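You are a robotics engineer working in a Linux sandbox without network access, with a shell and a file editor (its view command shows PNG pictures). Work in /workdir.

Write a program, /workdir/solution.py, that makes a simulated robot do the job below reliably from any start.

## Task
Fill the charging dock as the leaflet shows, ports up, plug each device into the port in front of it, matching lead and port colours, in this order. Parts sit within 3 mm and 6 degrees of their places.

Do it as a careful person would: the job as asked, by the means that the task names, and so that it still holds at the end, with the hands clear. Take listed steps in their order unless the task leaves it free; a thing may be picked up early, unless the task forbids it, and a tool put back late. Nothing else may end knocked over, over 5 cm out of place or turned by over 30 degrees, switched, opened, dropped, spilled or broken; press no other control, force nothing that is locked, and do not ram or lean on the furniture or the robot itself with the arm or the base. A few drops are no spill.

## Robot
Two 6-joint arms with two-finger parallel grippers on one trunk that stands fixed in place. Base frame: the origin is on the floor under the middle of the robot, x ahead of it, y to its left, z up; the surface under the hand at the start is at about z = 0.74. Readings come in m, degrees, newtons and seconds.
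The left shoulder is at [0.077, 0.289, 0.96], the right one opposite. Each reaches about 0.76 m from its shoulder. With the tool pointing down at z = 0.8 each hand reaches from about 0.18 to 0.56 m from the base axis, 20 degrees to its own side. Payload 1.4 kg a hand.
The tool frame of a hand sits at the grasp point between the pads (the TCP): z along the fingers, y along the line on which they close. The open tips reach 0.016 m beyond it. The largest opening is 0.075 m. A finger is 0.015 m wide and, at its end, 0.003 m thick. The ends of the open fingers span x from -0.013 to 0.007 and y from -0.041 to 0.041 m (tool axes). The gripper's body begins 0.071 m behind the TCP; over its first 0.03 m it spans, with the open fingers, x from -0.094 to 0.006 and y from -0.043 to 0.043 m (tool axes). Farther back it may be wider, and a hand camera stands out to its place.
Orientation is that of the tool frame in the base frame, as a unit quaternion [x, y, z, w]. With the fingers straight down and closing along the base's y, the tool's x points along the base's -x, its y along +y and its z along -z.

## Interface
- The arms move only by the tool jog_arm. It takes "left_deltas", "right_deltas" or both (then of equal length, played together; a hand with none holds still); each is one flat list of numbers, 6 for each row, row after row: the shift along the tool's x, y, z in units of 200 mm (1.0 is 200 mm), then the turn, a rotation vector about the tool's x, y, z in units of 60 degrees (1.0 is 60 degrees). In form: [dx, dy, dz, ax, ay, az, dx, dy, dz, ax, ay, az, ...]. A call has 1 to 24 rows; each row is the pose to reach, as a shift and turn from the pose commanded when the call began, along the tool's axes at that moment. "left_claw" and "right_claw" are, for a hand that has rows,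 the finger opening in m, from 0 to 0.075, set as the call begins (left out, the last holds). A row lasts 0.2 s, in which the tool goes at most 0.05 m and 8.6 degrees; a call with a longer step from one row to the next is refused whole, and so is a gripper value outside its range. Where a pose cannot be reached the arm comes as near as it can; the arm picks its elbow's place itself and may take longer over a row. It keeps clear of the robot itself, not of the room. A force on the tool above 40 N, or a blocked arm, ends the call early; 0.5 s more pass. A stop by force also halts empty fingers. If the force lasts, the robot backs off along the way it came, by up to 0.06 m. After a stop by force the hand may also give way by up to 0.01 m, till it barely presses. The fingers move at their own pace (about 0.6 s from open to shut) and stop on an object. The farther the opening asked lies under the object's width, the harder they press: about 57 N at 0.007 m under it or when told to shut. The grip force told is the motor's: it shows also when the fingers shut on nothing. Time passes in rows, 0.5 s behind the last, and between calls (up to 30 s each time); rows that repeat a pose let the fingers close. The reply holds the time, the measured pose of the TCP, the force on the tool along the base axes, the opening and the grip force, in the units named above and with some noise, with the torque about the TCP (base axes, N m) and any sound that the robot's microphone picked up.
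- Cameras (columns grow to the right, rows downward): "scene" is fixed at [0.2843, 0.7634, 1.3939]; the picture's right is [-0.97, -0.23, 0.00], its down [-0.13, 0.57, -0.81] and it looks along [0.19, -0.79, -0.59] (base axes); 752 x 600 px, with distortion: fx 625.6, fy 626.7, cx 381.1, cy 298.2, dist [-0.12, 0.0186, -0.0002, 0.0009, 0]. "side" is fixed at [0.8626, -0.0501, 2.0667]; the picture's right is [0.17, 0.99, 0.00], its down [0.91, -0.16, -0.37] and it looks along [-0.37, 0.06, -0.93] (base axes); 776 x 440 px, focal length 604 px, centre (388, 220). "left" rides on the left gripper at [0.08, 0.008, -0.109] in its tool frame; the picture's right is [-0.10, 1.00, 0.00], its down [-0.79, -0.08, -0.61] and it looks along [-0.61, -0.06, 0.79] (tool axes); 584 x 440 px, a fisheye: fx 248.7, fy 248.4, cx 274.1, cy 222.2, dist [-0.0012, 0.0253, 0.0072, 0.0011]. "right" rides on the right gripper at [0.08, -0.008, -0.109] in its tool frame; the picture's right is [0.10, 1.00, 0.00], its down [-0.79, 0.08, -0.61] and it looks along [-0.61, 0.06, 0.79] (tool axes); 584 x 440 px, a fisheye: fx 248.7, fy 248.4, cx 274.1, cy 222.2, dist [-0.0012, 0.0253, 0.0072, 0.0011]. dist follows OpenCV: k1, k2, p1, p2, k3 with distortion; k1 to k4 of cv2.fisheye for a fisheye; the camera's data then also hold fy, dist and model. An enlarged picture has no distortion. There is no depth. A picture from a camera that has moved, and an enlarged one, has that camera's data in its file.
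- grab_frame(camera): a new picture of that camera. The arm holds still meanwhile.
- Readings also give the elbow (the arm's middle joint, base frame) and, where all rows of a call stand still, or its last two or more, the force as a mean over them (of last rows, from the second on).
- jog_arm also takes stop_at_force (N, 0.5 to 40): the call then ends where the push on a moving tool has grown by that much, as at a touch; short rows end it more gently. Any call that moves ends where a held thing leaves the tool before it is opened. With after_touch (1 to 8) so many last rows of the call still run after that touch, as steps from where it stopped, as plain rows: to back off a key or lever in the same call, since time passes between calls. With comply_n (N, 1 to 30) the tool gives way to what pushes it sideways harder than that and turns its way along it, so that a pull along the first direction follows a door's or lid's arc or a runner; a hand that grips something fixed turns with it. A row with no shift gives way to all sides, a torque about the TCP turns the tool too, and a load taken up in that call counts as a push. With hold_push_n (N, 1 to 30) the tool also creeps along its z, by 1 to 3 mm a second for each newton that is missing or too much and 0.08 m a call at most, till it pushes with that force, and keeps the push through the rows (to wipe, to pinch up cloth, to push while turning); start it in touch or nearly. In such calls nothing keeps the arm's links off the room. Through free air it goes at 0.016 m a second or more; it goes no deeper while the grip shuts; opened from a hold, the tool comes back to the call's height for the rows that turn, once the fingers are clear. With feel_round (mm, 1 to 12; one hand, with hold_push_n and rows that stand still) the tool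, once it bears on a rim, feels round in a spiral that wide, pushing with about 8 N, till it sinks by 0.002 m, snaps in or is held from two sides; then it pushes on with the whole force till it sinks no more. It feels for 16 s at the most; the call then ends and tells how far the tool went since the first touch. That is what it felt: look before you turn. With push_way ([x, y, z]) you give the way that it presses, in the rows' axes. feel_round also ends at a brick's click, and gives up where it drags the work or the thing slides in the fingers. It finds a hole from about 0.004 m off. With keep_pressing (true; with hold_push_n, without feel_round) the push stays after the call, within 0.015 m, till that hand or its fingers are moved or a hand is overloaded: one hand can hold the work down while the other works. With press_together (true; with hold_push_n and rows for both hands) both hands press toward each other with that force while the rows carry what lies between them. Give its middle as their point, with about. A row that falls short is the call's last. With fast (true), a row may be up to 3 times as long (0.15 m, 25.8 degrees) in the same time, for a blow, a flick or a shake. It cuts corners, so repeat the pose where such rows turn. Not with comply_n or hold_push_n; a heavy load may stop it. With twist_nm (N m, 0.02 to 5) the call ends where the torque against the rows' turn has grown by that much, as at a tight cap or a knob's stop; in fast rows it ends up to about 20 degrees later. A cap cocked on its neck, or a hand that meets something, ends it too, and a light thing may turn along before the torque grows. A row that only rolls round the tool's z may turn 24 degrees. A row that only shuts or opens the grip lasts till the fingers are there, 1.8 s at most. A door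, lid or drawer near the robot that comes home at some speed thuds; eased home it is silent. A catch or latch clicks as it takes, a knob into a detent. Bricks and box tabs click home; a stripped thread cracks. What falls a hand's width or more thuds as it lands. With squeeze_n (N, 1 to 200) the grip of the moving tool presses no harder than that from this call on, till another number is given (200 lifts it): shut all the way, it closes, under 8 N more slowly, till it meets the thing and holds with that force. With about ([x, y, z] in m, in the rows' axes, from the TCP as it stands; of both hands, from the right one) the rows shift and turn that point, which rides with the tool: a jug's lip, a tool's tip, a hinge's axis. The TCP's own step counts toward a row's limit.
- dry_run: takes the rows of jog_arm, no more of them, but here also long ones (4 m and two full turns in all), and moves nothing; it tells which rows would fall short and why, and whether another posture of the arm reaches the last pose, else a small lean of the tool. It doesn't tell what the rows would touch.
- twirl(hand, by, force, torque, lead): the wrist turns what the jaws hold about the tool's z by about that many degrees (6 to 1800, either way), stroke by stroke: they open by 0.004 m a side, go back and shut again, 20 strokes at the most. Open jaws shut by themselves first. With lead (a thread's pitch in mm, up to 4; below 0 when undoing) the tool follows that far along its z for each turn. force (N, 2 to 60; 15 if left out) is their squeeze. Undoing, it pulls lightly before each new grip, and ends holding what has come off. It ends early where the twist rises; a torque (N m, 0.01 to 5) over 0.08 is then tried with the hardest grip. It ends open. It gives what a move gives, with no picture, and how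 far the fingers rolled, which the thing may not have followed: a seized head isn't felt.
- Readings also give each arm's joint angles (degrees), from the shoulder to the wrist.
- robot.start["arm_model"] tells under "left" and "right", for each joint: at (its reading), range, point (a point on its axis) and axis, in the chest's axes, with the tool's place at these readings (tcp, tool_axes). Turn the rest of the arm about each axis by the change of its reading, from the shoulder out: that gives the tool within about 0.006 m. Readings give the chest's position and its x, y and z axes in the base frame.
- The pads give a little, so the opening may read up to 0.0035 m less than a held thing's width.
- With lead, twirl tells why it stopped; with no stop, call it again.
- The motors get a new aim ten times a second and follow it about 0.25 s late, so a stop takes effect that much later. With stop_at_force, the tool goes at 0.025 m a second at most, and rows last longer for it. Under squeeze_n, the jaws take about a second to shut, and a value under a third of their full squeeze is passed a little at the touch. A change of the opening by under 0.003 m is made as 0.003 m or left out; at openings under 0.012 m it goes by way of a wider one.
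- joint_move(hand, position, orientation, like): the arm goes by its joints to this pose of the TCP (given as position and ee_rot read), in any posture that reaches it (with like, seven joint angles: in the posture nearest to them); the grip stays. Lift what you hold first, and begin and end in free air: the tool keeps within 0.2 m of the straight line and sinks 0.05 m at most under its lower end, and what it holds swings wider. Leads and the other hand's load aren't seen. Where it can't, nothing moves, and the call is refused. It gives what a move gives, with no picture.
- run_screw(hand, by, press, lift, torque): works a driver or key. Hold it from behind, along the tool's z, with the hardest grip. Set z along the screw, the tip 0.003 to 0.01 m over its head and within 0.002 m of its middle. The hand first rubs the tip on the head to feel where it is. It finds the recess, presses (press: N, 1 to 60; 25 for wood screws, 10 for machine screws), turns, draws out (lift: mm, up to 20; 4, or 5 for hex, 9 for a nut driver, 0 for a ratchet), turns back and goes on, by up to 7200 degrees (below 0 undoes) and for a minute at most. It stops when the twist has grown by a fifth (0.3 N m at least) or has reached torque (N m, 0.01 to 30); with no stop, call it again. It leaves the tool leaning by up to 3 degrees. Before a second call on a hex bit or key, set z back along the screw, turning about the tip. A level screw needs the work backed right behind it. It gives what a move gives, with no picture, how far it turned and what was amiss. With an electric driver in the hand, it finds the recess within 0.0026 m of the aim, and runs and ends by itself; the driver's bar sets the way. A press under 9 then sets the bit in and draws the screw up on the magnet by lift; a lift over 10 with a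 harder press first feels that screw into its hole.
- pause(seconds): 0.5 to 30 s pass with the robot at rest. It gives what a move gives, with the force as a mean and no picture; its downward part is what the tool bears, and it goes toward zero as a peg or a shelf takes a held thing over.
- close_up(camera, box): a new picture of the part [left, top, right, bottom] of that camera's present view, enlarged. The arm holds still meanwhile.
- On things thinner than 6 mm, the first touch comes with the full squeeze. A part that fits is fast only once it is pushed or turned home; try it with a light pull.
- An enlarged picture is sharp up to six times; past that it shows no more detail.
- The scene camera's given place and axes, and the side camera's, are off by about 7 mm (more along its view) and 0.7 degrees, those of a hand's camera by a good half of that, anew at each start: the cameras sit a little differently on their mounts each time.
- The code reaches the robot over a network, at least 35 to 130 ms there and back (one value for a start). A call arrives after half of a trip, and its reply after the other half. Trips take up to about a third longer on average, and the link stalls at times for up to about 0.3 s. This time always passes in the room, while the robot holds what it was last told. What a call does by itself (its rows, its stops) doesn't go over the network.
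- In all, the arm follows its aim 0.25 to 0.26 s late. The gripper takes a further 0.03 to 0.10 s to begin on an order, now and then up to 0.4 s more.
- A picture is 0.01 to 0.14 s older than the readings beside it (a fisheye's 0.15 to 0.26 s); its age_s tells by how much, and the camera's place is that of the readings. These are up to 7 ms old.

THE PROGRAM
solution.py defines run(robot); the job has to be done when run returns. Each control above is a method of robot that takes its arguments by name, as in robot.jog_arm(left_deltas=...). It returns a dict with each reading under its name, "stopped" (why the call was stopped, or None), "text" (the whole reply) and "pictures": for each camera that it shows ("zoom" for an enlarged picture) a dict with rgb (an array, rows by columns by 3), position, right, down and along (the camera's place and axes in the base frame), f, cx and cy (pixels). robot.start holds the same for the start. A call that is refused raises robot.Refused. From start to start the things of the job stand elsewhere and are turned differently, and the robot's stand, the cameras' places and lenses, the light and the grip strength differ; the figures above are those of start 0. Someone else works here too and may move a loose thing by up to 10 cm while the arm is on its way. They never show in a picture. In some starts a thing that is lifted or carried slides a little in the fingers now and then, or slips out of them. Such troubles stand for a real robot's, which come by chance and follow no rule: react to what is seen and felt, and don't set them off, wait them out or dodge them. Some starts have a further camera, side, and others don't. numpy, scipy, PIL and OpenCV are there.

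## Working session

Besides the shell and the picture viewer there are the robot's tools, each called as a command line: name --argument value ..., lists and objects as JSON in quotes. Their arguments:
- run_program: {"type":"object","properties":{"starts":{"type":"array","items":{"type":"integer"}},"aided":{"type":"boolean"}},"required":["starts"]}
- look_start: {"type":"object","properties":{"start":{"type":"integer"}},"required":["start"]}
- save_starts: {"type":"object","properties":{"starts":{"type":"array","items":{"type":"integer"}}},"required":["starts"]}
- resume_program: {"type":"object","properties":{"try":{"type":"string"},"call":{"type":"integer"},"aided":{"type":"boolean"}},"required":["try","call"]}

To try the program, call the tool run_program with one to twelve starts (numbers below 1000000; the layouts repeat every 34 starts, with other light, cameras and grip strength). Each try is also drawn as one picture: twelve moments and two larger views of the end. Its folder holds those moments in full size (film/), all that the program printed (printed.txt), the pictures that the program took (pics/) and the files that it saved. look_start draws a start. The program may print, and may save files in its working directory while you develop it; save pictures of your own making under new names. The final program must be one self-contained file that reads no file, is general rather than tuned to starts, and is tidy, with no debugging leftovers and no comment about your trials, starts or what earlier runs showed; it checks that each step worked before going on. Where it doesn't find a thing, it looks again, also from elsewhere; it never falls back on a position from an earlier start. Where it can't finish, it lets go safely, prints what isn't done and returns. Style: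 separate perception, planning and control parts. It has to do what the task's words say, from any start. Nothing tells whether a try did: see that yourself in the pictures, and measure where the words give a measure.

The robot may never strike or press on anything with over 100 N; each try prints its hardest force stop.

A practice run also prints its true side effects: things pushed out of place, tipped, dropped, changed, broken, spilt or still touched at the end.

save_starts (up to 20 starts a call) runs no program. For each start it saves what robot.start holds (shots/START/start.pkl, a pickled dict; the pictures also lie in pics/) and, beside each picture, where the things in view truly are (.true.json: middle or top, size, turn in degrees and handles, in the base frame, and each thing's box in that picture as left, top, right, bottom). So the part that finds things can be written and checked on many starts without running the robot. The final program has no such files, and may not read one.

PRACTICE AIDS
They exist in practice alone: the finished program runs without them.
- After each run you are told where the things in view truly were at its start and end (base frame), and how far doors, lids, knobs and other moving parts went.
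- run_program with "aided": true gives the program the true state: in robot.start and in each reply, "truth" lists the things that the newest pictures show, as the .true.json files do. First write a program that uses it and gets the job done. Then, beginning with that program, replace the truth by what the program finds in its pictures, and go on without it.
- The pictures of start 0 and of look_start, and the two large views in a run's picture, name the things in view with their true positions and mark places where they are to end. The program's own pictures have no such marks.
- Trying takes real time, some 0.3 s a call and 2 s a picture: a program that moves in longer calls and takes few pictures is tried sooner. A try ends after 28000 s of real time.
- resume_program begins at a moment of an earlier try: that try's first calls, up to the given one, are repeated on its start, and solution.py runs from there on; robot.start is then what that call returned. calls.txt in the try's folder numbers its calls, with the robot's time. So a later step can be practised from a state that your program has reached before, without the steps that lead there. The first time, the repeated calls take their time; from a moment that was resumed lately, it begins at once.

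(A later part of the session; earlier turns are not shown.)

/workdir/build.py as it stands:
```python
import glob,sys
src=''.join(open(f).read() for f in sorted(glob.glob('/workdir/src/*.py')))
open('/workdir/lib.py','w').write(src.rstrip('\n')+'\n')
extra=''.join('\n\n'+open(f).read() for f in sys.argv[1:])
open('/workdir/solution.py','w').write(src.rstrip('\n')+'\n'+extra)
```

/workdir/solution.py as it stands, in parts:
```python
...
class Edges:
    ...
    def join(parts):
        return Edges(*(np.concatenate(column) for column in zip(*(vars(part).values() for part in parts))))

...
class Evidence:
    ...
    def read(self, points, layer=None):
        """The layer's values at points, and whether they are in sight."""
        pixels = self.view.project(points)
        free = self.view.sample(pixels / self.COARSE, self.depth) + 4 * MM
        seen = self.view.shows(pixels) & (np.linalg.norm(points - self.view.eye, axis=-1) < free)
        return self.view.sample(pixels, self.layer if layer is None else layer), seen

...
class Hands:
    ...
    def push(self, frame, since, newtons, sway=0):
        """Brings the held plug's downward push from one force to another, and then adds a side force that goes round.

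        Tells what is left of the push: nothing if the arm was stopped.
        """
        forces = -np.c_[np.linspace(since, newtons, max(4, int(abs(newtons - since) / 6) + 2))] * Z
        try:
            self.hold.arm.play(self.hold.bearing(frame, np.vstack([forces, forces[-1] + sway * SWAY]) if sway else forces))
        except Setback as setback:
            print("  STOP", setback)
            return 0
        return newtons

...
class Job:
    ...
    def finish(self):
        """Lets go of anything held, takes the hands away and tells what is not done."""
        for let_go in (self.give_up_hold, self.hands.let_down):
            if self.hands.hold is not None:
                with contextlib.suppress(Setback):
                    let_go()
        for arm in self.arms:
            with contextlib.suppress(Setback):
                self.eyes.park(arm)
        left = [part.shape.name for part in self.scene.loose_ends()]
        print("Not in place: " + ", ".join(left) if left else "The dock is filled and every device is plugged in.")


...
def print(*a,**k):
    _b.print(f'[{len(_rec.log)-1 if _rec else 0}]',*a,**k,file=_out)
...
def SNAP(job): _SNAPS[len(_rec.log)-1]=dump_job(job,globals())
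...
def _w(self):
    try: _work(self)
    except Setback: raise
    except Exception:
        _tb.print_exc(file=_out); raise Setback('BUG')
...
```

```bash
cd /workdir && cut -c1-150 runs/047*/out.txt | grep -v anchor | head -90
```

```text
[0] PUT 0.5 True [430.12 -75.55 767.3 ]
[3]   WATCH 58 35 [ 0.08 -0.86  0.51] -0.37
[6]   gauge wide red plug 1 0.8 90 0.28 [ 0.18  0.05 -0.04 -0.03  0.11 -0.03]
[7]   side 0.8 79 [ 2.32  0.    0.36 -0.02  0.69 -0.03]
[7]   cord 0.0784313725490196 0.18571428571428572
[7]   align [ 2.85 -0.65 13.78 -0.53  0.21 -0.05]
[9]   home [ 1.14 -0.43  7.69 -0.06 -0.61  0.11] [ 0.9 -0.6  2.5]
[10]   home [ 0.39  0.18  5.62  0.05 -0.62  0.16] [0.1 0.  1.6]
[11]   home [ 0.47  0.49  4.64 -0.12 -0.25  0.22] [-1.3  1.7  1. ]
[12]   gauge wide red plug 1 0.77 87 0.23 [-0.12 -0.09 -0.78 -0.15  0.24  0.04]
[13]   side 0.93 87 [ 0.71 -0.03 -0.09 -0.02 -0.13  0.03]
[13]   cord 0.13157894736842105 0.08503401360544217
[14]   home [-0.11 -0.91  3.32 -0.03 -0.11  0.17] [-1.6  2.6  0.8]
[15]   home [-0.2  -0.27  2.21 -0.08  0.04  0.28] [ 0.1 -0.1  2. ]
[15]   TRY 0 True 0.0 False
[16]   WATCH 74 33 [-0.24 -0.82  0.52] -0.33
[19]   gauge wide red plug 1 0.78 88 0.25 [-0.37  0.01 -0.01  0.12  0.3   0.13]
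[20]   side 0.71 59 [ 1.28 -0.07 -0.18 -0.03 -0.81  0.01]
[20]   cord 0.10526315789473684 0.1763668430335097
[20]   align [ 0.38  0.85  9.55  0.23 -0.48  0.46]
[21]   brush [-0.33 31.47 12.59  0.24 -0.13  0.63] [ 1.7 -3.1 -1.9]
[22]   brush [-0.11 29.39  6.65  0.29 -0.12  0.27] [ 0.1 -0.5  1.9]
[23]   brush [ 0.53 29.71  2.13  0.39 -0.11  0.32] [-2.3  2.4  1.5]
[24]   brush [ -0.58 -45.94   2.08   0.19  -0.    -0.3 ] [-1.2  3.8  0.8]
[25]   home [ 0.92 -3.43  1.21  0.05  0.12  0.1 ] [ 1.8 -4.9 -1.9]
[26]   home [ 0.07 -2.27  3.13  0.01  0.01  0.2 ] [ 1.4 -3.2 -0.9]
[27]   home [ 0.08 -0.3   2.75  0.1   0.13  0.26] [ 1.3 -3.2 -1.1]
[28]   gauge wide red plug 1 0.77 87 0.25 [-0.85  0.05  0.18 -0.2   0.4  -0.03]
[29]   side 0.72 58 [ 1.16 -0.09 -0.37 -0.04 -0.52  0.02]
[29]   cord 0.0 0.0
[30]   home [-0.89  0.05  3.05  0.16 -0.1   0.08] [0.4 0.2 0.2]
[31]   home [-0.11  0.15  3.09  0.05 -0.08  0.04] [-1.3  1.1  0.5]
[31]   TRY 1 True 1.0 False
[32]   dip [ 0.27 -0.11  7.89  0.2   0.03 -0.01] [-2.7  2.6  0.7]
[33]   press 5 0 [-1.09  0.    3.49  0.14  0.46 -0.4 ] [-2.3  3.   6. ] set()
[34]   press 10 0 [-2.84 -0.17 -0.91  0.3   0.71 -0.45] [-0.9  0.5 12.3] set()
[35]   press 10 3.5 [-2.65  0.22 -1.02  0.3   0.71 -0.45] [-1.  -2.  12.3] set()
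[36]   press 15 0 [-4.26  1.15 -3.75  0.05  0.7  -0.44] [-1.3 -1.7 17.5] set()
[37]   press 20 0 [ -6.51   2.86 -11.36   0.4    1.35  -0.89] [-0.3 -1.6 21.9] {'snap'}
[40]   down [ 0.54  0.18 -0.27  0.06 -0.09  0.29] [-1.2  1.7 -2.3] True
[42] real 98 cpu 4
```

```bash
cd /workdir && cat src/72_eyes.py
```

```text
# ======================================================================
# Control: looking
# ======================================================================

KINDRED = {"grey": "white", "wood": "yellow"}
DOCK_PATTERN = lattice((-0.06, 0.05), (-0.11, 0.11), [0])


class FixedCamera:
    """A camera of the room."""

    def __init__(self, robot, name, arms):
        self.robot, self.name, self.arms = robot, name, arms
        self.lens = View(robot.start["pictures"][name])
        self.error = np.eye(4)

    def posed(self, picture):
        view = View(picture, self.lens.table)
        view.frame = self.error @ view.told
        view.blockers = self.ready().blockers
        return view

    def ready(self):
        """The camera as it is now, for telling what it would see."""
        self.lens.frame = self.error @ self.lens.told
        self.lens.blockers = [solid for arm in self.arms for solid in arm.solids()]
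        return self.lens

    def glance(self):
        return self.posed(self.robot.grab_frame(camera=self.name)["pictures"][self.name])

    def look(self, points, margin=6):
        box = self.ready().box_around(points, margin)
        return self.posed(self.robot.close_up(camera=self.name, box=box)["pictures"]["zoom"])

    def register(self, dock):
        """Corrects the camera's pose by the dock."""
        view = self.look(apply(dock, DOCK_PATTERN), 25)
        model = DOCK_EDGES.placed(inverse(view.frame) @ dock)
        seen = search_dock(view)[1]
        start = view.frame if seen is None else seen @ inverse(dock) @ view.frame
        fit = fit_pose([view], lambda *_: model, view.frame, spreads([8, 8, 12], 1.0), (7 * MM, *FINE_REACHES), start)
        print("register", self.name, fit.support, gap(view.frame, fit.frame) * U)
        if fit.support > 0.35:
            self.error = view.frame @ inverse(fit.frame) @ self.error


class Eyes:
    """Brings cameras to bear on things, and keeps them calibrated."""

    def __init__(self, robot, arms, scene):
        self.arms, self.scene = arms, scene
        self.fixed = [FixedCamera(robot, name, arms) for name in ("scene", "side") if name in robot.start["pictures"]]

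    def park(self, arm):
        rest = pose((0.24, arm.chain.side * 0.52, 0.99), hand_rotation(arm.chain.side * 30, 10))
        if apart(arm.tool, rest)[0] > 0.04:
            if not self.scene.surveyed:
                arm.rise(self.scene.obstacles())
            arm.travel(rest, self.scene.obstacles())

    def call(self, arm):
        """Clears the table for one arm."""
        self.park(arm.partner)

    def dock_in(self, view):
        """The dock's fit in a view, without any guess."""
        score, frame = search_dock(view)
        if score < 0.9:
            return Fit(frame, np.zeros((6, 6)), 0.0, 0)
        return fit_pose([view], lambda *_: DOCK_EDGES, frame, spreads([15, 15, 1], [0.3, 0.3, 4]), (6 * MM, *FINE_REACHES[:3]))

    def find_dock(self):
        def views():
            yield from (camera.glance() for camera in self.fixed)
            for arm, y in itertools.product(self.arms[::-1], (-0.1, 0.1, -0.3)):
                yield from (arm.glance() for _ in self.tour(arm, np.array([0.48, y, TABLE_Z]), (0.3, 0.42), 50, 1))

        for view in views():
            fit = self.dock_in(view)
            if fit.support > 0.5:
                self.scene.set_dock(flat_pose(*fit.frame[:2, 3], TABLE_Z + DOCK_SIZE[2], yaw_of(fit.frame)))
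                return
        raise Setback("the dock is nowhere to be seen")

    def tour(self, arm, target, distances, elevation, count, subject=()):
        """Brings a hand's camera to look at a point, time after time, from sides that differ as much as they can."""
        obstacles = self.scene.obstacles()
        tools = arm.planner.viewpoints(target, distances, obstacles, arm.opening, elevation)
        eyes = (tools @ arm.calibration.mount)[:, :3, 3]
        clear = in_sight(target, eyes, [solid for solid in self.scene.solids(*subject) if solid.distance(target) > 0], -MM)
        if not clear.any():
            return
        self.call(arm)
        tools, sights = tools[clear], unit(eyes[clear] - target)
        angles = arm.chain.solve(tools)[0] * Planner.EFFORT
        effort = lambda: np.linalg.norm(angles - arm.chain.solve(arm.tool)[0] * Planner.EFFORT, axis=-1)
        traits = np.c_[sights, angles / 120]
        chosen = [np.argmin(effort() / 400 - sights[:, 2])]
        while len(chosen) < min(count, len(tools)):
            chosen.append(np.linalg.norm(traits[:, None] - traits[chosen], axis=-1).min(1).argmax())
        while chosen:
            tool = tools[chosen.pop(0)]
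            if arm.planner.slack(tool) > 2:
                arm.travel(tool, obstacles)
                yield
            chosen.sort(key=effort().__getitem__)

    def seat_camera(self, arm):
        """Measures how the camera sits on the hand, by the fingers."""
        for opening in (0.02, WIDE_OPEN):
            arm.set_fingers(opening)
            view = arm.look(apply(arm.tool, lattice([0.007], np.array([-1, 1]) * (opening / 2 + 0.012), (0.02, -0.035))))
            view.frame, view.blockers = np.eye(4), []
            fit = fit_pose([view], lambda *_: finger_edges(arm.opening), inverse(arm.calibration.mount),
                           spreads(5, 0.6), (8 * MM, 6 * MM, *FINE_REACHES))
            if fit.support > 0.6:
                carry = adjoint(inverse(fit.frame))
                arm.calibration.add_seat(inverse(fit.frame), carry.T @ fit.information @ carry)

    def sight_dock(self, arm):
        """Learns where the hand truly is from one picture of the dock."""
        dock = self.scene.dock
        view = arm.look(apply(dock, DOCK_PATTERN), 15)
        starts = (search_dock(view, rise * MM)[1] for rise in (0, 10, -10, 20, -20))
        for start in itertools.chain([dock], starts):
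            fit = fit_pose([view], lambda *_: DOCK_EDGES, dock, spreads(30, 8), (6 * MM, *FINE_REACHES), start)
            if fit.support > 0.62:
                print("sight", round(fit.support, 2), gap(dock, fit.frame) * U)
                arm.calibration.add_sighting(arm.reading, dock @ inverse(fit.frame) @ view.frame, dock, fit.information)
                return
        print("sight failed")

    def calibrate(self, arm):
        self.seat_camera(arm)
        target = self.scene.dock[:3, 3] + 0.02 * Z + 0.04 * arm.chain.side * Y
        for count in (8, 4, 4):
            for _ in self.tour(arm, target, (0.22, 0.34), 30, count):
                self.sight_dock(arm)
            if len(arm.calibration.sightings) >= 6:
                return
        raise Setback(f"the {arm.name} hand's camera does not make out the dock")

    def overview(self, arms):
        """Wide pictures from above of the table before some arms."""
        views = []
        for arm in sorted(arms, key=lambda arm: abs(arm.tool[1, 3])):
            arm.rise(self.scene.obstacles())
            for x, y in ((0.36, 0.0), (0.52, 0.1), (0.52, 0.35), (0.33, 0.35)):
                target = np.array([x, y * arm.chain.side, TABLE_Z + 0.04])
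                views += [arm.glance() for _ in self.tour(arm, target, (0.28, 0.42), 48, 1, self.scene.parts)]
        self.park(arm)
        views += [camera.glance() for camera in self.fixed]
        return views

    def evidence(self, views, part):
        others = [other for other in self.scene.parts if other is not part and other.frame is not None]
        tint = part.shape.body.tint
        alike = [other.solid for other in others if KINDRED.get(other.shape.body.tint, other.shape.body.tint) == KINDRED.get(tint, tint)]
        alike += [Solid.box(lead.port.frame @ pose(lead.port.depth * Z), RING_SIZE) for lead in self.scene.leads if lead.colour == tint]
        veils = ("grey", "black") if part is self.scene.rack else ()
        return [Evidence(view, tint, self.scene.solids(part), alike + self.scene.stand, veils) for view in views]

    def find_rack(self, views):
        """Finds the rack, and by what stands in it which way round it is."""
        scene = self.scene
        found = search(RACK, self.evidence(views, scene.rack), (*TABLE_AREA[0], TABLE_Z + 6 * MM),
                       (*TABLE_AREA[1], TABLE_Z + RACK.size[2]), STANDING)
        if not found or found[0][0] < 0.15:
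            raise Setback("the rack is nowhere to be seen")
        contents = {part: part.place.seat for part in scene.within(scene.rack_slots)}
        frames = found[0][1] @ HALF_TURNS
        scores = sum((agreement(part.shape, frames @ seat, self.evidence(views, part), 4 * MM)
                      for part, seat in contents.items() if part.shape is not DIVIDER), np.zeros(2))
        members = [(RACK, np.eye(4))] + [(part.shape, seat) for part, seat in contents.items()]

        def model(view, frame):
            solids = [shape.solid(frame @ seat) for shape, seat in members]
            return Edges.join([shape_edges(shape, view, frame @ seat, solids[:k] + solids[k + 1:] + scene.solids()).placed(seat)
                               for k, (shape, seat) in enumerate(members)])

        fit = fit_pose(views, model, frames[scores.argmax()], spreads([8, 8, 0.1], [0.01, 0.01, 3]), (9 * MM, 6 * MM, 4 * MM, 3 * MM))
        print("rack", round(found[0][0], 2), round(fit.support, 2), fit.frame[:3, 3] * 1000, yaw_of(fit.frame))
        scene.set_rack(fit.frame)

    def likely_poses(self, views, part):
        """Searches the whole table for a part, first as it would stand, then in any pose. Gives merits and poses."""
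        evidence, shape, found = self.evidence(views, part), part.shape, []
        corners = (*TABLE_AREA[0], TABLE_Z + 3 * MM), (*TABLE_AREA[1], TABLE_Z + shape.size[2])
        for stances in (STANDING, LYING)[shape is DIVIDER:]:
            for score, frame, _ in search(shape, evidence, *corners, stances, tumbling=stances is LYING):
                fit = fit_part(views, shape, frame, pose(apply(frame, shape.body.centre)), spreads([6, 6, 0.5], [0.3, 0.3, 8]),
                               self.scene.solids(part), WIDE_REACHES[1:4])
                found.append((score + fit.support * min(fit.count / 300, 1), fit.frame))
            found.sort(key=lambda entry: -entry[0])
            if found and found[0][0] > 0.9:
                break
        print("find", shape.name, [(round(f[0], 2), f[1][:3, 3] * 1000) for f in found[:3]])
        return found

    def find(self, views, part):
        for merit, frame in self.likely_poses(views, part)[:4]:
            part.frame = frame
            if (merit > 0.9 and part.standing) or self.confirm(part, 3):
                return
        part.frame = None
        raise Setback(f"the {part.shape.name} is nowhere to be seen")

    def survey(self):
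        """Finds the rack and all dividers and devices that are not in the dock."""
        scene = self.scene
        views = self.overview(self.arms)
        loose = [part for part in scene.devices[::-1] + scene.dividers if not part.depth]
        for part in [scene.rack, *loose, *scene.within(scene.rack_slots)]:
            part.frame = None
        self.find_rack(views)
        for part in loose:
            self.find(views, part)
        for view in views[::-1]:
            scene.note_bare(view)
        scene.surveyed = True

    def close_views(self, target, half_width, count):
        """Close pictures, from above and from several sides, of what lies around a point."""
        around, views = target + CUBE * (2 * half_width, 2 * half_width, 0.02), []
        arms = sorted(self.arms, key=lambda arm: arm.chain.side * (0.1 - target[1]))
        for (farthest, elevation), arm in itertools.product(((0.23, 52), (0.33, 36)), arms):
            if len(views) < 2:
                tour = self.tour(arm, target, half_width + np.array([0.13, farthest]), elevation, count - len(views), self.scene.plugs)
                views += [arm.look(around) for _ in tour]
        return views

    def plug_options(self, lead, spot):
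        """Takes a close look at a spot. Gives merit, pose and plug for each way in which a lost plug may lie there."""
        views, solids = self.close_views(spot, 0.055, 2), self.scene.solids()
        for plug in lead.lost_plugs if views else ():
            for merit, frame in plug_poses(plug.shape, views, self.evidence(views, plug), spot, solids):
                spine = apply(frame, np.c_[[0.1, 0.5, 1.0]] * plug.shape.size[2] * Z)
                room = np.min([spine[:, 2] - TABLE_Z + 2 * MM] + [solid.distance(spine) for solid in solids])
                if lead.place_at(plug, frame) or room > -MM:
                    for view in views: NOTES.append(("option", view.call, plug.shape.name, frame, merit))
                    yield merit, frame, plug

    def sweeps(self, lead):
        """Sets of pictures, each with the corners of the room that it is good for: at a lead's haunts, then everywhere."""
        for middle, half_width in lead.haunts:
            low, high = middle[:2] + np.c_[[-1.2, 1.2]] * half_width
            yield self.close_views(middle, half_width, 3), (*low, TABLE_Z + 4 * MM), (*high, middle[2] + 0.08)
        for arms in (self.arms[1:], self.arms):
            yield self.overview(arms), (*TABLE_AREA[0], TABLE_Z + 4 * MM), (*TABLE_AREA[1], TABLE_Z + 0.07)

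    def find_plugs(self, lead):
        """Searches for a lead's loose plugs, farther and farther afield and less and less choosy."""
        lead.stir()
        options, least_merit = [], 1.12 if lead.colour == "white" else 1.3
        for views, low, high in self.sweeps(lead):
            looked_at = []
            for view in views[::-1]:
                self.scene.note_bare(view)
            for spot in blobs(lead.narrow.shape, self.evidence(views, lead.lost_plugs[0]), low, high, 5):
                if lead.can_reach(spot) and all(np.linalg.norm(spot - other) > 0.03 for other in looked_at):
                    looked_at.append(spot)
                    print("  spot", lead.colour, spot * 1000)
                    options += self.plug_options(lead, spot)
                    if lead.adopt(options, least_merit):
                        return
            least_merit = max(least_merit - 0.11, 0.98)
            if lead.adopt(options, least_merit):
                return

    def find_cord(self, lead):
        """Points at which a lead's cord lies free on the table behind its loose plugs, and its direction there."""
        behind = [plug.middle + 0.09 * unit(plug.frame[:3, 2] * (1, 1, 0)) for plug in lead.loose_plugs if plug.frame is not None]
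        middle = np.r_[np.mean(behind, 0)[:2], TABLE_Z] if behind else None
        views = behind and self.close_views(middle, 0.11, 3)
        if not views:
            return [], []
        points, yaws = cord_points(views, lead.colour, middle - 0.13, middle + 0.13, self.scene.solids())
        behind_plugs = lead.distance_to_tips(points) > 0.055
        return points[behind_plugs], yaws[behind_plugs]

    def anchored(self, view, place, others, shift_mm):
        """Sets a view right by a device's socket, or else by the edges around a place. Tells how well that went, from 0 to 1."""
        by_edges = lambda: float(anchor(view, self.scene.landmarks(place, view), others, shift_mm))
        return (anchor_at_socket(view, place.mouth, others, 3.0) or by_edges() / 2) if place.is_socket else by_edges()

    def post_watcher(self, hold, place):
        """Brings the free hand's camera to where it sees a held plug and its port from the side, each time from another."""
        arm, target, scene = hold.arm.partner, place.mouth[:3, 3], self.scene
        holder = [solid.placed(pose(target - hold.frame[:3, 3] + 4 * MM * Z)) for solid in hold.arm.solids()]
        tools = np.concatenate([arm.planner.viewpoints(target, distances, scene.obstacles() + holder + hold.arm.solids(), arm.opening, 24)
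                                for distances in ((0.23, 0.3), (0.28, 0.36))])
        eyes = (tools @ arm.calibration.mount)[:, :3, 3]
        points = target + lattice((-0.005, 0.005), [0], (0.002, 0.008))
        clear = np.all([in_sight(point, eyes, scene.solids() + holder) for point in points], 0)
        if clear.any():
            tools, eyes, sights = tools[clear], eyes[clear], unit(eyes[clear] - target)
            costs = np.abs(np.abs(sights @ hold.arm.tool[:3, 1]) - 0.85) + 0.5 * np.abs(sights[:, 2] - 0.52) + 0.5 / arm.planner.slack(tools)
            costs -= 0.4 * np.mean([in_sight(point, eyes, scene.solids() + scene.stalks()) for point in [*points, *(points + 0.012 * Z)]], 0)
            costs += sum(0.3 * np.exp(-np.sum((sights - tried) ** 2, 1) / 0.2 ** 2) for tried in hold.watched_from)
            hold.watched_from += (sights[costs.argmin()],)
            print("  WATCH", len(clear), clear.sum(), sights[costs.argmin()], costs.min().round(2))
            with contextlib.suppress(Setback):
                arm.travel(tools[costs.argmin()], scene.obstacles())

    def side_views(self, cameras, shape, frame, place):
        """Pictures from those of some cameras that see a part's lower end and what it is to go into, each with how well."""
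        scene, skin = self.scene, shape.skin()
        points = apply(frame, skin)
        for camera in cameras:
            if camera.ready().sees(points[skin[:, 2] < (0.3 if shape.is_plug else 0.5) * shape.size[2]], scene.solids()).mean() > 0.5:
                view = camera.look(points, 20)
                clarity = self.anchored(view, place, [*scene.solids(place.host), shape.solid(frame)], 2.0)
                if clarity:
                    yield view, clarity

    def measure(self, arm, part, shift_mm=6.0):
        """Takes a close look at a part that isn't held, and updates its pose. Tells whether it was seen."""
        scene, shape, place = self.scene, part.shape, part.place
        others = scene.solids(part)
        view = arm.look(apply(part.frame, shape.skin()), 22 if part.depth else 12)
        pivot, prior = pose(part.middle), spreads([shift_mm, shift_mm, 2.5], [0.6, 0.6, shift_mm])
        slack = prior * 1.5 if place or part.standing else spreads(1.5 * shift_mm, 8)
        if part.is_loose_plug:
            pivot, prior, slack = plug_pivot(shape, part.frame), spreads([4, 4, 0.6], [8, 2, 6]), spreads([5, 5, 0.6], [20, 2, 10])
        elif part.depth and self.anchored(view, place, scene.solids(place.host), min(shift_mm, 4.0)):
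            arm.trust(view)
            pivot, prior = place.frame @ pose(place.depth / 2 * Z), spreads([0.6, 0.6, 2.0 if shape.is_plug else 0.4], [2.5, 1.0, 1.0])
            slack = spreads([1, 1, 3], [4, 5, 2])
        fit = best_fit([view], shape, part.frame, pivot, prior, slack, others, 0.62 if part.depth and not shape.is_plug else 0.86)
        share = colour_share([view], shape, fit.frame, others)
        print("  measure", shape.name, round(fit.support, 2), fit.count, round(share, 2), gap(part.frame, fit.frame) * U)
        NOTES.append(("fit", view.call, shape.name, fit.frame))
        if fit.support < (0.72 if share < 0.4 else 0.55) or fit.count < 25:
            return False
        part.frame = port_up(view, shape, fit.frame, others) if shape.has_port else fit.frame
        return True

    def visits(self, part):
        """Gives an arm each time that its camera has been brought to another good view of a part."""
        target = apply(part.frame, (0, 0, 0.8 * part.shape.size[2]))
        for arm in sorted(self.arms, key=lambda arm: np.linalg.norm(arm.tool[:3, 3] - target)):
            yield from (arm for _ in self.tour(arm, target, (0.17, 0.32), 35, 3, [part]))

    def confirm(self, part, looks=1):
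        """Measures a part from wherever it can be seen well. Tells whether it is there."""
        sightings = (arm for arm in self.visits(part) if self.measure(arm, part))
        return len(list(itertools.islice(sightings, looks))) > 0

    def insist(self, part):
        """It is a setback if a part is not to be seen from anywhere at the place where it should be."""
        if not self.confirm(part):
            part.forget()
            raise Setback(f"the {part.shape.name} is not where it was")

    def sees_home(self, arm, part):
        """Whether a close look shows a part just where it was put in."""
        shape, place, others = part.shape, part.place, self.scene.solids(part)
        view = arm.look(apply(place.frame, shape.skin()), 30)
        anchor(view, self.scene.landmarks(place, view), self.scene.solids(place.host), 4.0)
        fit = fit_part([view], shape, place.frame, place.mouth, spreads([0.8, 0.8, 1.5], 1.5), others)
        least_support, leeway = (0.62, 2.2 * MM) if shape.is_plug else (0.3, 7 * MM)
        print("  seated", shape.name, round(fit.support, 2), round(colour_share([view], shape, fit.frame, others), 2), gap(place.frame, fit.frame) * U)
        NOTES.append(("fit", view.call, shape.name, fit.frame))
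        return fit.support > least_support and apart(place.frame, fit.frame)[0] < leeway and colour_share([view], shape, fit.frame, others) > 0.5

    def is_home(self, part):
        return any(self.sees_home(arm, part) for arm in self.visits(part))

    def lean_of(self, plug):
        """How far a device's plug is seen to be off its place, across the pocket, as the device leans."""
        scene, device = self.scene, plug.place.host
        around = np.vstack([apply(device.frame, device.shape.skin()), plug.tail])
        views = [camera.look(around, 25) for camera in self.fixed]
        views += [arm.look(around, 40) for arm in itertools.islice(self.visits(device), 2)]
        views = [view for view in views if self.anchored(view, device.place, scene.solids(), 3.0)] or views
        hinge, leans = device.frame @ pose(device.depth / 2 * Z), np.arange(-5, 5.1, 0.25)
        frames = hinge @ pose(rotation=turn(X, leans)) @ inverse(hinge) @ plug.frame
        scores = agreement(plug.shape, frames, self.evidence(views, plug), 2 * MM) - 0.01 * np.abs(leans)
        for e in self.evidence(views, plug): s_ = agreement(plug.shape, frames, [e], 2 * MM); print("  lean", e.view.call, leans[s_.argmax()], s_[::4])
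        return (inverse(plug.frame) @ frames[scores.argmax()])[1, 3] * plug.frame[:3, 1]

    def inspect(self):
        """Looks at every seated plug if one was heard to pop out, and forgets where that one was."""
        if any("pop" in arm.heard for arm in self.arms):
            for arm in self.arms:
                arm.heard.discard("pop")
            for plug in self.scene.plugs:
                if plug.snapped and not self.is_home(plug):
                    print("GONE", plug.shape.name)
                    plug.forget()

    def examine(self, hold):
        """Finds how a plug has settled in the fingers: it may have rolled or be pinched across its corners."""
        arm, shape = hold.arm, hold.part.shape
        view, options = arm.look(apply(hold.frame, shape.skin()), 40), []
        for grip in hold.grip.rolls(shape, arm.opening):
            guess = arm.tool @ inverse(grip.tool)
            pivot = pose(apply(guess, shape.body.centre), view.frame[:3, :3])
            fit = best_fit([view], shape, guess, pivot, spreads(0.5, 0.8), spreads([0.5, 4, 0.5], 3), [], 0.6, tries=3)
            options.append((fit.support, fit.frame if fit.support > 0.55 else guess, grip.width))
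        _, frame, width = max(options, key=lambda option: option[0])
        print("  examine", round(arm.opening * 1000, 1), np.array([option[0] for option in options]), gap(hold.frame, frame) * U)
        NOTES.append(("fit", view.call, shape.name, frame))
        hold.grip = replace(hold.grip, width=width)
        hold.seen_at(frame)

    def spot(self, hold, guess):
        """Where the free hand's camera sees a plug that the other hand holds out; the guess if it doesn't make it out."""
        shape, middle = hold.part.shape, pose(hold.part.shape.body.centre)
        view = hold.arm.partner.look(apply(guess, shape.skin()), 22)
        pivot = pose(apply(guess, shape.body.centre), view.frame[:3, :3])
        rig = [solid.placed(hold.grip.tool) for solid in gripper_solids(hold.grip.width)]
        view.blockers = hold.arm.partner.solids()[-len(rig):]
        fit = best_fit([view], replace(shape, cover=rig), guess, pivot, spreads([3, 3, 0.6], [1.2, 1.2, 2]),
                       spreads([4, 4, 0.6], [2, 2, 5]), [], 0.7)
        print("  offered", round(fit.support, 2), fit.count, gap(pivot, fit.frame @ inverse(guess) @ pivot) * U)
        NOTES.append(("fit", view.call, shape.name, fit.frame))
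        shift, angle = apart(hold.frame @ middle, fit.frame @ middle)
        plausible = shift < 9 * MM and angle < 12
        return fit.frame if fit.count >= 15 and fit.support > (0.4 if plausible else 0.75) else guess

    def gauge(self, hold, place):
        """Measures how a part sits in the hand and, near a deep place, where the hand is. Tells whether the place was seen."""
        scene, arm, shape = self.scene, hold.arm, hold.part.shape
        others = scene.solids()
        views = [arm.look(apply(hold.frame, shape.skin()), 40 if place.is_socket else 22)]
        hold.clarity = anchored = place.depth and self.anchored(views[0], place, [*scene.solids(place.host), shape.solid(hold.frame)], 3.0)
        if anchored:
            arm.trust(views[0])
        if place.depth and not shape.is_plug:
            views += [view for view, _ in self.side_views(self.fixed, shape, hold.frame, place)]
        prior = spreads([1.5, 0.4, 1.5], [0.8, 2, 0.8]) if len(views) > 1 else spreads([0.5, 0.4, 0.5], [0.8, 0.6, 0.8])
        fit = best_fit(views, shape, hold.frame, arm.tool @ pose(PAD), prior, spreads([4, 0.5, 4], [1, 9, 1]), others,
                       0.8 if len(views) > 1 else -1 if hold.sure else 0.6)
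        share = colour_share(views[:1], shape, fit.frame, others)
        print("  gauge", shape.name, len(views), round(fit.support, 2), fit.count, round(share, 2), gap(hold.frame, fit.frame) * U)
        for view in views: NOTES.append(("fit", view.call, shape.name, fit.frame))
        seen = fit.support > (0.6 if share < 0.35 and not shape.is_plug else 0.45)
        if seen:
            hold.seen_at(fit.frame)
        seen_from_side = shape.is_plug and self.gauge_from_side(hold, place, views[0])
        hold.sure = hold.sure or (seen and seen_from_side)
        if anchored and shape in WIDE_PLUGS:
            hiding = [*others, shape.solid(hold.frame)]
            print("  cord", cord_across_ring(views[0], place.mouth, hiding), cord_above_port(views[0], place.mouth, shape.body.tint, hiding))
            if max(cord_across_ring(views[0], place.mouth, hiding), cord_above_port(views[0], place.mouth, shape.body.tint, hiding)) > 0.06:
                hold.clarity = 0.0
        if anchored or hold.clarity > 0.8:
            hold.caught_in = None
        if not (seen or seen_from_side or hold.sure):
            raise Setback(f"the {shape.name} is not in the hand as it should be")
        return anchored

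    def gauge_from_side(self, hold, place, own):
        """Measures what the hand's own view tells badly: how far off the port is, and the plug's lean. Tells whether it could."""
        arm, shape, tip = hold.arm, hold.part.shape, hold.frame[:3, 3]
        sight = unit(tip - own.eye)
        across = unit(np.cross(arm.tool[:3, 1], sight))
        pivot = pose(tip, np.c_[across, np.cross(sight, across), sight])
        for view, clarity in self.side_views([arm.partner, *self.fixed], shape, hold.frame, place):
            fit = best_fit([view], shape, hold.frame, pivot, spreads([0.6, 0.3, 2.5], [0.3, 2.5, 0.3]),
                           spreads([0.6, 0.3, 4], [0.3, 7, 0.3]), self.scene.solids() + self.scene.stalks(), 0.7)
            print("  side", round(fit.support, 2), fit.count, gap(hold.frame, fit.frame) * U)
            NOTES.append(("fit", view.call, shape.name, fit.frame))
            hold.clarity = max(hold.clarity, clarity)
            if fit.support > 0.5:
                farther = (apply(fit.frame @ hold.grip.tool, PAD) - apply(arm.tool, PAD)) @ sight
                own.frame = shifted(own.frame, (farther - np.clip(farther / 2, -MM, MM)) * sight)
                arm.trust(own)
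                hold.seen_at(fit.frame)
                return True
        return False
```

```bash
cd /workdir && cat > clean.py <<'E'
"""Builds solution.py from src without the development prints."""
import ast,glob,re,sys
src=''.join(open(f).read() for f in sorted(glob.glob('/workdir/src/*.py')))
out=[]
for l in src.split('\n'):
    if ('print(' in l and 'Not in place' not in l and 'KEEP' not in l) or 'NOTES' in l or 'SNAP(' in l: continue
    out.append(l.replace('except Setback as setback:','except Setback:') if 'KEEP' not in l else l.replace('  # KEEP',''))
s=re.sub(r'\n{2,}(# =+\n# )',r'\n\n\n\1','\n'.join(out)).rstrip('\n')+'\n'
tree=ast.parse(s)
# unused names
loads={n.id for n in ast.walk(tree) if isinstance(n,ast.Name) and isinstance(n.ctx,ast.Load)}|{n.attr for n in ast.walk(tree) if isinstance(n,ast.Attribute) and isinstance(n.ctx,ast.Load)}
for n in ast.walk(tree):
    if isinstance(n,(ast.FunctionDef,ast.ClassDef)) and n.name not in loads and not n.name.startswith('__') and n.name!='run': print('unused def',n.name)
    if isinstance(n,ast.Attribute) and isinstance(n.ctx,ast.Store) and n.attr not in loads: print('unused attr',n.attr)
    if isinstance(n,ast.FunctionDef):
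        ld={m.id for m in ast.walk(n) if isinstance(m,ast.Name) and isinstance(m.ctx,ast.Load)}
        for m in ast.walk(n):
            if isinstance(m,ast.Name) and isinstance(m.ctx,ast.Store) and m.id not in ld and m.id!='_': print('unused local',n.name,m.id)
        for a in n.args.args:
            if a.arg not in ld and a.arg!='self': print('unused arg',n.name,a.arg)
for n in tree.body:
    if isinstance(n,ast.Assign):
        for m in ast.walk(n):
            if isinstance(m,ast.Name) and isinstance(m.ctx,ast.Store) and m.id not in loads: print('unused global',m.id)
import builtins
stores={n.id for n in ast.walk(tree) if isinstance(n,ast.Name) and isinstance(n.ctx,ast.Store)}|{n.name for n in ast.walk(tree) if isinstance(n,(ast.FunctionDef,ast.ClassDef,ast.ExceptHandler))}|{n.arg for n in ast.walk(tree) if isinstance(n,ast.arg)}|{(n.asname or n.name) for n in ast.walk(tree) if isinstance(n,ast.alias)}
print('undefined',{n.id for n in ast.walk(tree) if isinstance(n,ast.Name)}-stores-set(dir(builtins)))
open(sys.argv[1] if len(sys.argv)>1 else '/workdir/solution.py','w').write(s)
print(len(s.split('\n')),'lines; longest',max(map(len,s.split('\n'))))
E
python3 clean.py /tmp/final.py; grep -n 'print\|#' /tmp/final.py | grep -v '# ===' | cut -c1-170; grep -n 'print(\|NOTES' src/[0-5]*.py | cut -c1-200
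```

```text
unused def spread
undefined set()
3263 lines; longest 145
24:# Geometry. A frame is a 4 x 4 matrix; most helpers also take stacks of them.
178:# The parts, by their own measures
180:# Dock frame: origin in the middle of the top face, x from the ports to the pockets,
181:# y toward the red port, z up.
293:# The gripper, in the tool frame: a finger's reach toward -x and its thickness at each z, in millimetres.
318:# Perception: pictures and edge fitting
616:# Perception: the dock
687:# Perception: searching for a part by its colour and silhouette
823:# Perception: measuring a part whose pose is roughly known
914:# Perception: leads
995:# Perception: what is known of the table
1286:# Planning: the arm's kinematics
1466:# Planning: keeping clear
1634:# Planning: grips and the way of a part to its goal
1993:# Control: one arm
2162:# Control: looking
2614:# Control: picking up and putting in
3018:# The job
3258:        print("Not in place: " + ", ".join(left) if left else "The dock is filled and every device is plugged in.")
src/36_fit.py:63:    print("   anchor", round(fit.support, 2), fit.count, gap(middle, fit.frame) * U)
src/36_fit.py:89:    print("   socket", round(merit.max(), 2), len(means), shifts[best].mean(0)[:2] * 1000)
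src/40_scene.py:188:                print("  plug", plug.shape.name, round(merit, 2), frame[:3, 3] * 1000, frame[:3, 2], frame[2, 0].round(2))
src/54_plan.py:111:                if heeded is solids and len(solids) < len(obstacles): print("  BRUSH", start[:3, 3] * 1000, goal[:3, 3] * 1000)
```

```bash
cd /workdir && cat src/10_parts.py src/40_scene.py
```

```text
# ======================================================================
# The parts, by their own measures
# ======================================================================
# Dock frame: origin in the middle of the top face, x from the ports to the pockets,
# y toward the red port, z up.

DOCK_SIZE = np.array([140, 260, 36]) * MM
DOCK_SOLIDS = [Solid.box(pose(-DOCK_SIZE[2] / 2 * Z), DOCK_SIZE), Solid.box(pose((0, 0, -0.032)), (0.026, 0.306, 0.008))]
ROW_X = 27 * MM
PORT_X = -43 * MM
SLOT_Y = np.array([112, 56, 0, -56, -112]) * MM
BAY_Y = np.array([84, 28, -28, -84]) * MM
SLOT_SIZE = np.array([56.7, 5.7]) * MM
POCKET_SIZES = np.array([[60.2, 11.3], [59.2, 27.2], [47.2, 18.2], [41.2, 33.2]]) * MM
SLOT_DEPTH, POCKET_DEPTH = 16 * MM, 22 * MM
COLOURS = ("red", "white", "blue", "yellow")
RING_SIZE = np.array([30, 36, 1]) * MM
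SOCKET_RIM, SOCKET_HOLE = np.array([(5.2, 11.0), (3.8, 9.7)]) * MM
CORD_RADIUS, LEAD_LENGTH, LEASH = 1.75 * MM, 0.38, 0.26


@dataclass
class Tint:
    """A colour as multiples of the table's red, green and blue, and how far its logarithms stray."""
    ratios: tuple
    hue_spread: float = 0.22
    shade_spread: float = 0.45


TINTS = {
    "table": Tint((1.0, 1.0, 1.0), 0.025), "dock": Tint((0.43, 0.47, 0.58)), "hole": Tint((0.15, 0.16, 0.2)),
    "red": Tint((1.0, 0.38, 0.35), 0.25), "white": Tint((0.98, 1.005, 1.07), 0.033, 0.4),
    "blue": Tint((0.3, 0.62, 1.25), 0.3), "yellow": Tint((1.15, 1.0, 0.38), 0.25),
    "teal": Tint((0.25, 0.5, 0.55), 0.2), "pink": Tint((0.86, 0.64, 0.72), 0.08),
    "grey": Tint((0.66, 0.675, 0.725), 0.04), "black": Tint((0.17, 0.17, 0.17), 0.3, 0.7),
    "wood": Tint((0.84, 0.71, 0.55), 0.06), "finger": Tint((0.3, 0.3, 0.33)),
}


@dataclass
class Block:
    """A box with rounded edges."""
    centre: np.ndarray
    size: np.ndarray
    rounding: float
    tint: str

    @staticmethod
    def upright(x, y, low, high, rounding, tint):
        """A block on the z axis; measures in millimetres."""
        return Block(np.array([0, 0, low + high]) / 2 * MM, np.array([x, y, high - low]) * MM, rounding * MM, tint)

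    def solid(self):
        return Solid.box(pose(self.centre), self.size)


@dataclass(eq=False)
class Shape:
    """A loose part. Its frame sits at the end that goes in first, with the dock's axes when it is in place.

    `cover` are solids that go with it and may hide it.
    """
    name: str
    blocks: list
    has_port: bool = False
    cover: tuple = ()

    @property
    def body(self):
        return self.blocks[0]

    @property
    def size(self):
        return np.r_[self.body.size[:2], self.body.centre[2] + self.body.size[2] / 2]

    @property
    def is_plug(self):
        return len(self.blocks) > 1

    @property
    def tip(self):
        """The length of a plug's metal end."""
        return self.blocks[1].size[2]

    @property
    def marks(self):
        """Points that tell a plug's ends apart, each with 1 where the lead's colour shows and 0 where not."""
        if not self.is_plug:
            return np.zeros((0, 4))
        behind = [(0, 0, self.size[2] + z * MM, 1) for z in (2.5, 6, 9.5)]
        return np.array(behind + [(0, 0, z * MM, 0) for z in (-4, -2, 3)])

    def solid(self, frame):
        return Solid.box(frame @ pose(self.size[2] / 2 * Z), self.size)

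    def skin(self):
        """Points all over the part's edges and faces."""
        points = lattice(*(np.linspace(-0.5, 0.5, int(extent / (9 * MM)) + 2) for extent in self.size))
        return (points[np.abs(points).max(1) == 0.5] + 0.5 * Z) * self.size


DIVIDER = Shape("divider", [Block.upright(55.5, 4.5, 0, 60, 1.3, "grey")])
RACK = Shape("rack", [Block.upright(80, 219, 0, 20.5, 0.3, "wood")])
RACK_SLOTS = pose(lattice([0], np.arange(-88, 93, 36), [5]) * MM)
DEVICES = (
    Shape("phone", [Block.upright(59, 10, 0, 124, 2, "black")], True),
    Shape("big battery pack", [Block.upright(58, 26, 0, 104, 2.5, "white")], True),
    Shape("slim battery pack", [Block.upright(46, 17, 0, 92, 2, "pink")], True),
    Shape("speaker", [Block.upright(40, 32, 0, 80, 2.5, "teal")], True),
)
WIDE_PLUGS = tuple(Shape(f"wide {colour} plug", [Block.upright(9, 16.8, 8.7, 34.4, 1.6, colour),
                                                 Block.upright(4.5, 12, 0, 8.7, 0.4, "")]) for colour in COLOURS)
NARROW_PLUGS = tuple(Shape(f"narrow {colour} plug", [Block.upright(7.5, 12.9, 6.5, 32.2, 1.3, colour),
                                                     Block.upright(2.7, 8.4, 0, 6.5, 0.4, "")]) for colour in COLOURS)


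# The gripper, in the tool frame: a finger's reach toward -x and its thickness at each z, in millimetres.
FINGER_Z, FINGER_BACK, FINGER_THICKNESS = (-71, -62, -12, 15.5), (-94, -85, -31, -5), (28, 28, 7.7, 3)
FINGER_FRONT = 6
WIDE_OPEN = 0.075
PALM = Solid.box(pose((-0.044, 0, -0.086)), (0.1, 0.1, 0.03))
WRIST_SOLIDS = [Solid.box(pose((-0.044, 0, -0.16)), (0.075, 0.075, 0.13)),
                Solid.box(pose((0.05, 0, -0.118)), (0.11, 0.04, 0.035))]
ROBOT_STAND = [Solid.box(pose((0.06, y, 0.9)), (0.15, 0.14, 0.32)) for y in (-0.295, 0.295)]
ROBOT_STAND.append(Solid.box(pose((-0.02, 0, 0.8)), (0.37, 0.9, 0.2)))


def finger_section(z, opening, across=2):
    """Points around both fingers at one depth."""
    xs = np.linspace(np.interp(z, FINGER_Z, FINGER_BACK), FINGER_FRONT, across)
    points = lattice(xs, (0, np.interp(z, FINGER_Z, FINGER_THICKNESS)), [z]) * MM + opening / 2 * Y
    return points, points * (1, -1, 1)


def gripper_solids(opening):
    sections = [finger_section(z, opening) for z in FINGER_Z]
    return [PALM] + [Solid.hull(np.vstack([section[side] for section in chosen]))
                     for side in (0, 1) for chosen in (sections[:3], sections[2:])]


# ======================================================================
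# Perception: what is known of the table
# ======================================================================

UNEXPLORED = Solid.box(pose((0.5, 0, 0.81)), (0.64, 1.2, 0.15))
TABLE_AREA = np.array([(0.17, -0.66), (0.8, 0.62)])


class Canopy:
    """The room that the cord of a seated plug may take up: a mound around the plug's tail."""

    def __init__(self, tail):
        self.top = tail + 0.04 * Z
        self.corners = self.top + lattice((-0.15, 0.15), (-0.15, 0.15), (-0.3, 0))

    def distance(self, points):
        """How high points are above the mound."""
        aside = np.linalg.norm((points - self.top)[..., :2], axis=-1)
        return points[..., 2] - self.top[2] + 2 * np.maximum(aside - 0.045, 0)


@dataclass(eq=False)
class Place:
    """Where a part can be left: on the table, `depth` deep in its `host` or else in the dock, or to the other hand's `taking`."""
    seat: np.ndarray
    depth: float = 0.0
    host: "Part" = None
    fee: float = 0.0
    taking: "Grip" = None

    @property
    def frame(self):
        return self.seat if self.host is None else self.host.frame @ self.seat

    @property
    def is_socket(self):
        return self.host is not None and self.host.shape.has_port

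    @property
    def most_tilt(self):
        """How far from upright a hand may work here."""
        return 58 if self.depth else 100

    @property
    def mouth(self):
        return self.frame @ pose(self.depth * Z)


@dataclass(eq=False)
class Part:
    """A loose thing. It has no frame while it is lost or held, and no place unless it was left in one."""
    shape: Shape
    frame: np.ndarray = None
    place: Place = None
    snapped: bool = False

    @property
    def middle(self):
        return apply(self.frame, self.shape.body.centre)

    @property
    def tail(self):
        return apply(self.frame, self.shape.size[2] * Z)

    @property
    def depth(self):
        return self.place.depth if self.place else 0.0

    @property
    def solid(self):
        return self.shape.solid(self.frame)

    @property
    def standing(self):
        return self.frame is not None and self.frame[2, 2] > 0.9

    @property
    def is_loose_plug(self):
        return self.shape.is_plug and not self.depth

    @property
    def grip_frame(self):
        """The pose to plan a grip on."""
        return squared(self.shape, self.frame) if self.is_loose_plug else self.frame

    def sits_in(self, places):
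        """Whether the part is in one of some places, the right way up and all the way down."""
        if self.place not in places or not self.standing:
            return False
        return self.snapped if self.shape.is_plug else abs(self.height) < 3 * MM

    @property
    def height(self):
        """How far the part stands above its place."""
        return (inverse(self.place.frame) @ self.frame)[2, 3]

    def forget(self):
        self.frame, self.place, self.snapped = None, None, False


@dataclass(eq=False)
class Lead:
    """A lead's plugs, the dock's port and the device's socket that they belong in, and the `haunt` to look for them first."""
    wide: Part
    narrow: Part
    port: Place
    socket: Place
    haunt: np.ndarray = None
    tugs: int = 0
    attempts: int = 0

    @property
    def colour(self):
        return self.wide.shape.body.tint

    @property
    def ends(self):
        return (self.wide, self.port), (self.narrow, self.socket)

    @property
    def open_ends(self):
        return [(plug, goal) for plug, goal in self.ends if not plug.sits_in([goal])]

    @property
    def loose_plugs(self):
        return [plug for plug in (self.wide, self.narrow) if plug.is_loose_plug]

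    @property
    def lost_plugs(self):
        return [plug for plug in self.loose_plugs if plug.frame is None]

    @property
    def waiting_spot(self):
        """Where on the table a plug's tip is handiest: toward the right shoulder, with the cord stretched out from the port."""
        port = self.port.frame[:3, 3]
        back = np.clip(port[0] - 0.21, 0.2, 0.25)
        return np.array([port[0] - back, port[1] - np.sqrt(0.27 ** 2 - back ** 2), TABLE_Z])

    @property
    def outward(self):
        return unit((self.waiting_spot - self.port.frame[:3, 3]) * (1, 1, 0))

    @property
    def lay_by(self):
        return self.waiting_spot - 0.07 * self.outward

    @property
    def haunts(self):
        """Where a lead that has been handled is likely to be, each as a middle and half a width."""
        bay = (self.port.frame + self.socket.frame)[:3, 3] / 2 - 0.03 * X
        return [] if self.haunt is None else [(self.haunt, 0.09), (self.lay_by, 0.16), (bay, 0.13)]

    @property
    def is_laid_out(self):
        """Whether the narrow plug will stay within reach when the wide one is taken to its port."""
        if len(self.loose_plugs) < 2 or self.tugs >= 3:
            return True
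        return self.narrow.frame is not None and np.linalg.norm(self.narrow.middle - self.waiting_spot) < 0.085

    def tether(self, plug=None):
        """Where the cord leaves a seated plug, other than the given one; None if there is none."""
        tails = [other.tail for other, _ in self.ends if other.depth and other is not plug]
        return tails[0] if tails else None

    def can_reach(self, point):
        return self.tether() is None or np.linalg.norm(point - self.tether()) < LEAD_LENGTH

    @property
    def tips(self):
        return np.array([plug.frame[:3, 3] for plug in self.loose_plugs if plug.frame is not None])

    def distance_to_tips(self, points):
        return np.linalg.norm(points[:, None] - self.tips, axis=-1).min(1)

    def place_at(self, plug, frame):
        """The port that a plug stands in if it has some pose, or else None."""
        goal = dict(self.ends)[plug]
        return goal if frame[2, 2] > 0.9 and apart(frame, goal.frame)[0] < 10 * MM else None

    def adopt(self, options, least_merit):
        """Gives the lost plugs the best poses on offer that go together. Tells whether none is lost then."""
        for merit, frame, plug in sorted(options, key=lambda option: -option[0]):
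            gaps = [np.linalg.norm(apply(frame, plug.shape.body.centre) - other.middle) for other, _ in self.ends if other.frame is not None]
            if merit > least_merit and plug.frame is None and all(11 * MM < length < LEAD_LENGTH for length in gaps):
                plug.frame, plug.place = frame, self.place_at(plug, frame)
                print("  plug", plug.shape.name, round(merit, 2), frame[:3, 3] * 1000, frame[:3, 2], frame[2, 0].round(2))
        return not self.lost_plugs

    def stir(self):
        """Forgets where the loose plugs were: the cord drags them along."""
        for plug in self.loose_plugs:
            plug.forget()


class Scene:
    """The dock and the parts, in a base frame that is pinned to the dock."""

    def __init__(self):
        self.dock, self.slots, self.pockets, self.leads = None, [], [], []
        self.rack = Part(RACK)
        self.rack_slots = [Place(slot, RACK.size[2] - slot[2, 3], self.rack) for slot in RACK_SLOTS]
        self.dividers = [Part(DIVIDER, None, place) for place in self.rack_slots[1:]]
        self.devices = [Part(DEVICES[0], None, self.rack_slots[0])] + [Part(shape) for shape in DEVICES[1:]]
        self.plugs, self.stand = [], ROBOT_STAND
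        self.cells = level_grid(*TABLE_AREA.T, TABLE_Z, 4 * MM)
        self.bare = np.zeros(self.cells.shape[:2], bool)
        self.surveyed = False

    @property
    def parts(self):
        return [self.rack, *self.dividers, *self.devices, *self.plugs]

    def set_dock(self, frame):
        self.dock = frame
        self.slots, self.pockets, ports = (
            [Place(frame @ pose((x, y, -depth)), depth) for y in ys]
            for x, ys, depth in ((ROW_X, SLOT_Y, SLOT_DEPTH), (ROW_X, BAY_Y, POCKET_DEPTH), (PORT_X, BAY_Y, WIDE_PLUGS[0].tip)))
        for wide, narrow, port, device in zip(WIDE_PLUGS, NARROW_PLUGS, ports, self.devices):
            socket = Place(pose((device.shape.size[2] - narrow.tip) * Z), narrow.tip, device)
            self.leads.append(Lead(Part(wide), Part(narrow), port, socket))
            self.plugs += self.leads[-1].loose_plugs

    def place_stand(self, shift):
        self.stand = [solid.placed(pose(shift)) for solid in ROBOT_STAND]

    def set_rack(self, frame):
        """Puts the rack somewhere, with all that stands in it."""
        self.rack.frame = frame
        for part in self.within(self.rack_slots):
            part.frame = part.place.frame

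    def loose_ends(self):
        """What is not done yet."""
        ends = [(part, self.slots) for part in self.dividers]
        ends += [(part, self.pockets[k:k + 1]) for k, part in enumerate(self.devices)]
        ends += [(plug, [goal]) for lead in self.leads for plug, goal in lead.ends]
        return [part for part, goals in ends if not part.sits_in(goals)]

    def lead_of(self, plug):
        return next(lead for lead in self.leads if plug in (lead.wide, lead.narrow))

    def within(self, places):
        return [part for part in self.parts if part.place in places]

    def empty(self, places):
        return [place for place in places if not any(part.place is place for part in self.parts)]

    def solids(self, *without):
        """Everything of known place, but for some parts."""
        solids = [part.solid for part in self.parts if part.frame is not None and part not in without]
        if self.dock is not None:
            solids += [solid.placed(self.dock) for solid in DOCK_SOLIDS]
        return solids + self.stand

    def canopies(self):
        return [Canopy(plug.tail) for plug in self.plugs if plug.depth]

    def stalks(self):
        """The first stretch of cord above each seated plug."""
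        return [Solid.rod(plug.tail, plug.tail + 0.025 * Z, 10 * MM) for plug in self.plugs if plug.depth]

    def obstacles(self, *without):
        """What an arm has to keep clear of: till the next survey after a surprise, that is the whole table."""
        return self.solids(*without) + self.canopies() + [UNEXPLORED] * (not self.surveyed)

    def landmarks(self, place, view):
        """The edges of what a deep place is in."""
        host = place.host
        if host is None:
            return DOCK_EDGES.placed(self.dock)
        edges = shape_edges(host.shape, view, host.frame)
        return (Edges.join([edges, RACK_EDGES]) if host is self.rack else edges).placed(host.frame)

    def note_bare(self, view):
        """Keeps track of where nothing lies on the table."""
        ratios = cv2.GaussianBlur(view.image, (0, 0), 0.8) / view.table
        other = np.max([likeness(ratios, name) for name in (*COLOURS, "black")], 0)
        bare = view.sample(view.project(self.cells), (other < 0.1 + 1.5 * likeness(ratios, "table")).astype(np.float32))
        seen = view.sees(self.cells, self.solids())
        self.bare[seen] = bare[seen] > 0.5

    def free_spots(self, part, room):
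        """Points of the table with nothing else within some distance."""
        free = self.bare.copy()
        if part.frame is not None:
            free |= part.solid.distance(self.cells + 3 * MM * Z) < 8 * MM
        for solid in self.solids(part):
            free &= solid.distance(self.cells + 3 * MM * Z) > 6 * MM
        spots = ndimage.distance_transform_edt(np.pad(free, 1), 4 * MM)[1:-1, 1:-1] > room
        return self.cells[::7, ::7][spots[::7, ::7]]
```

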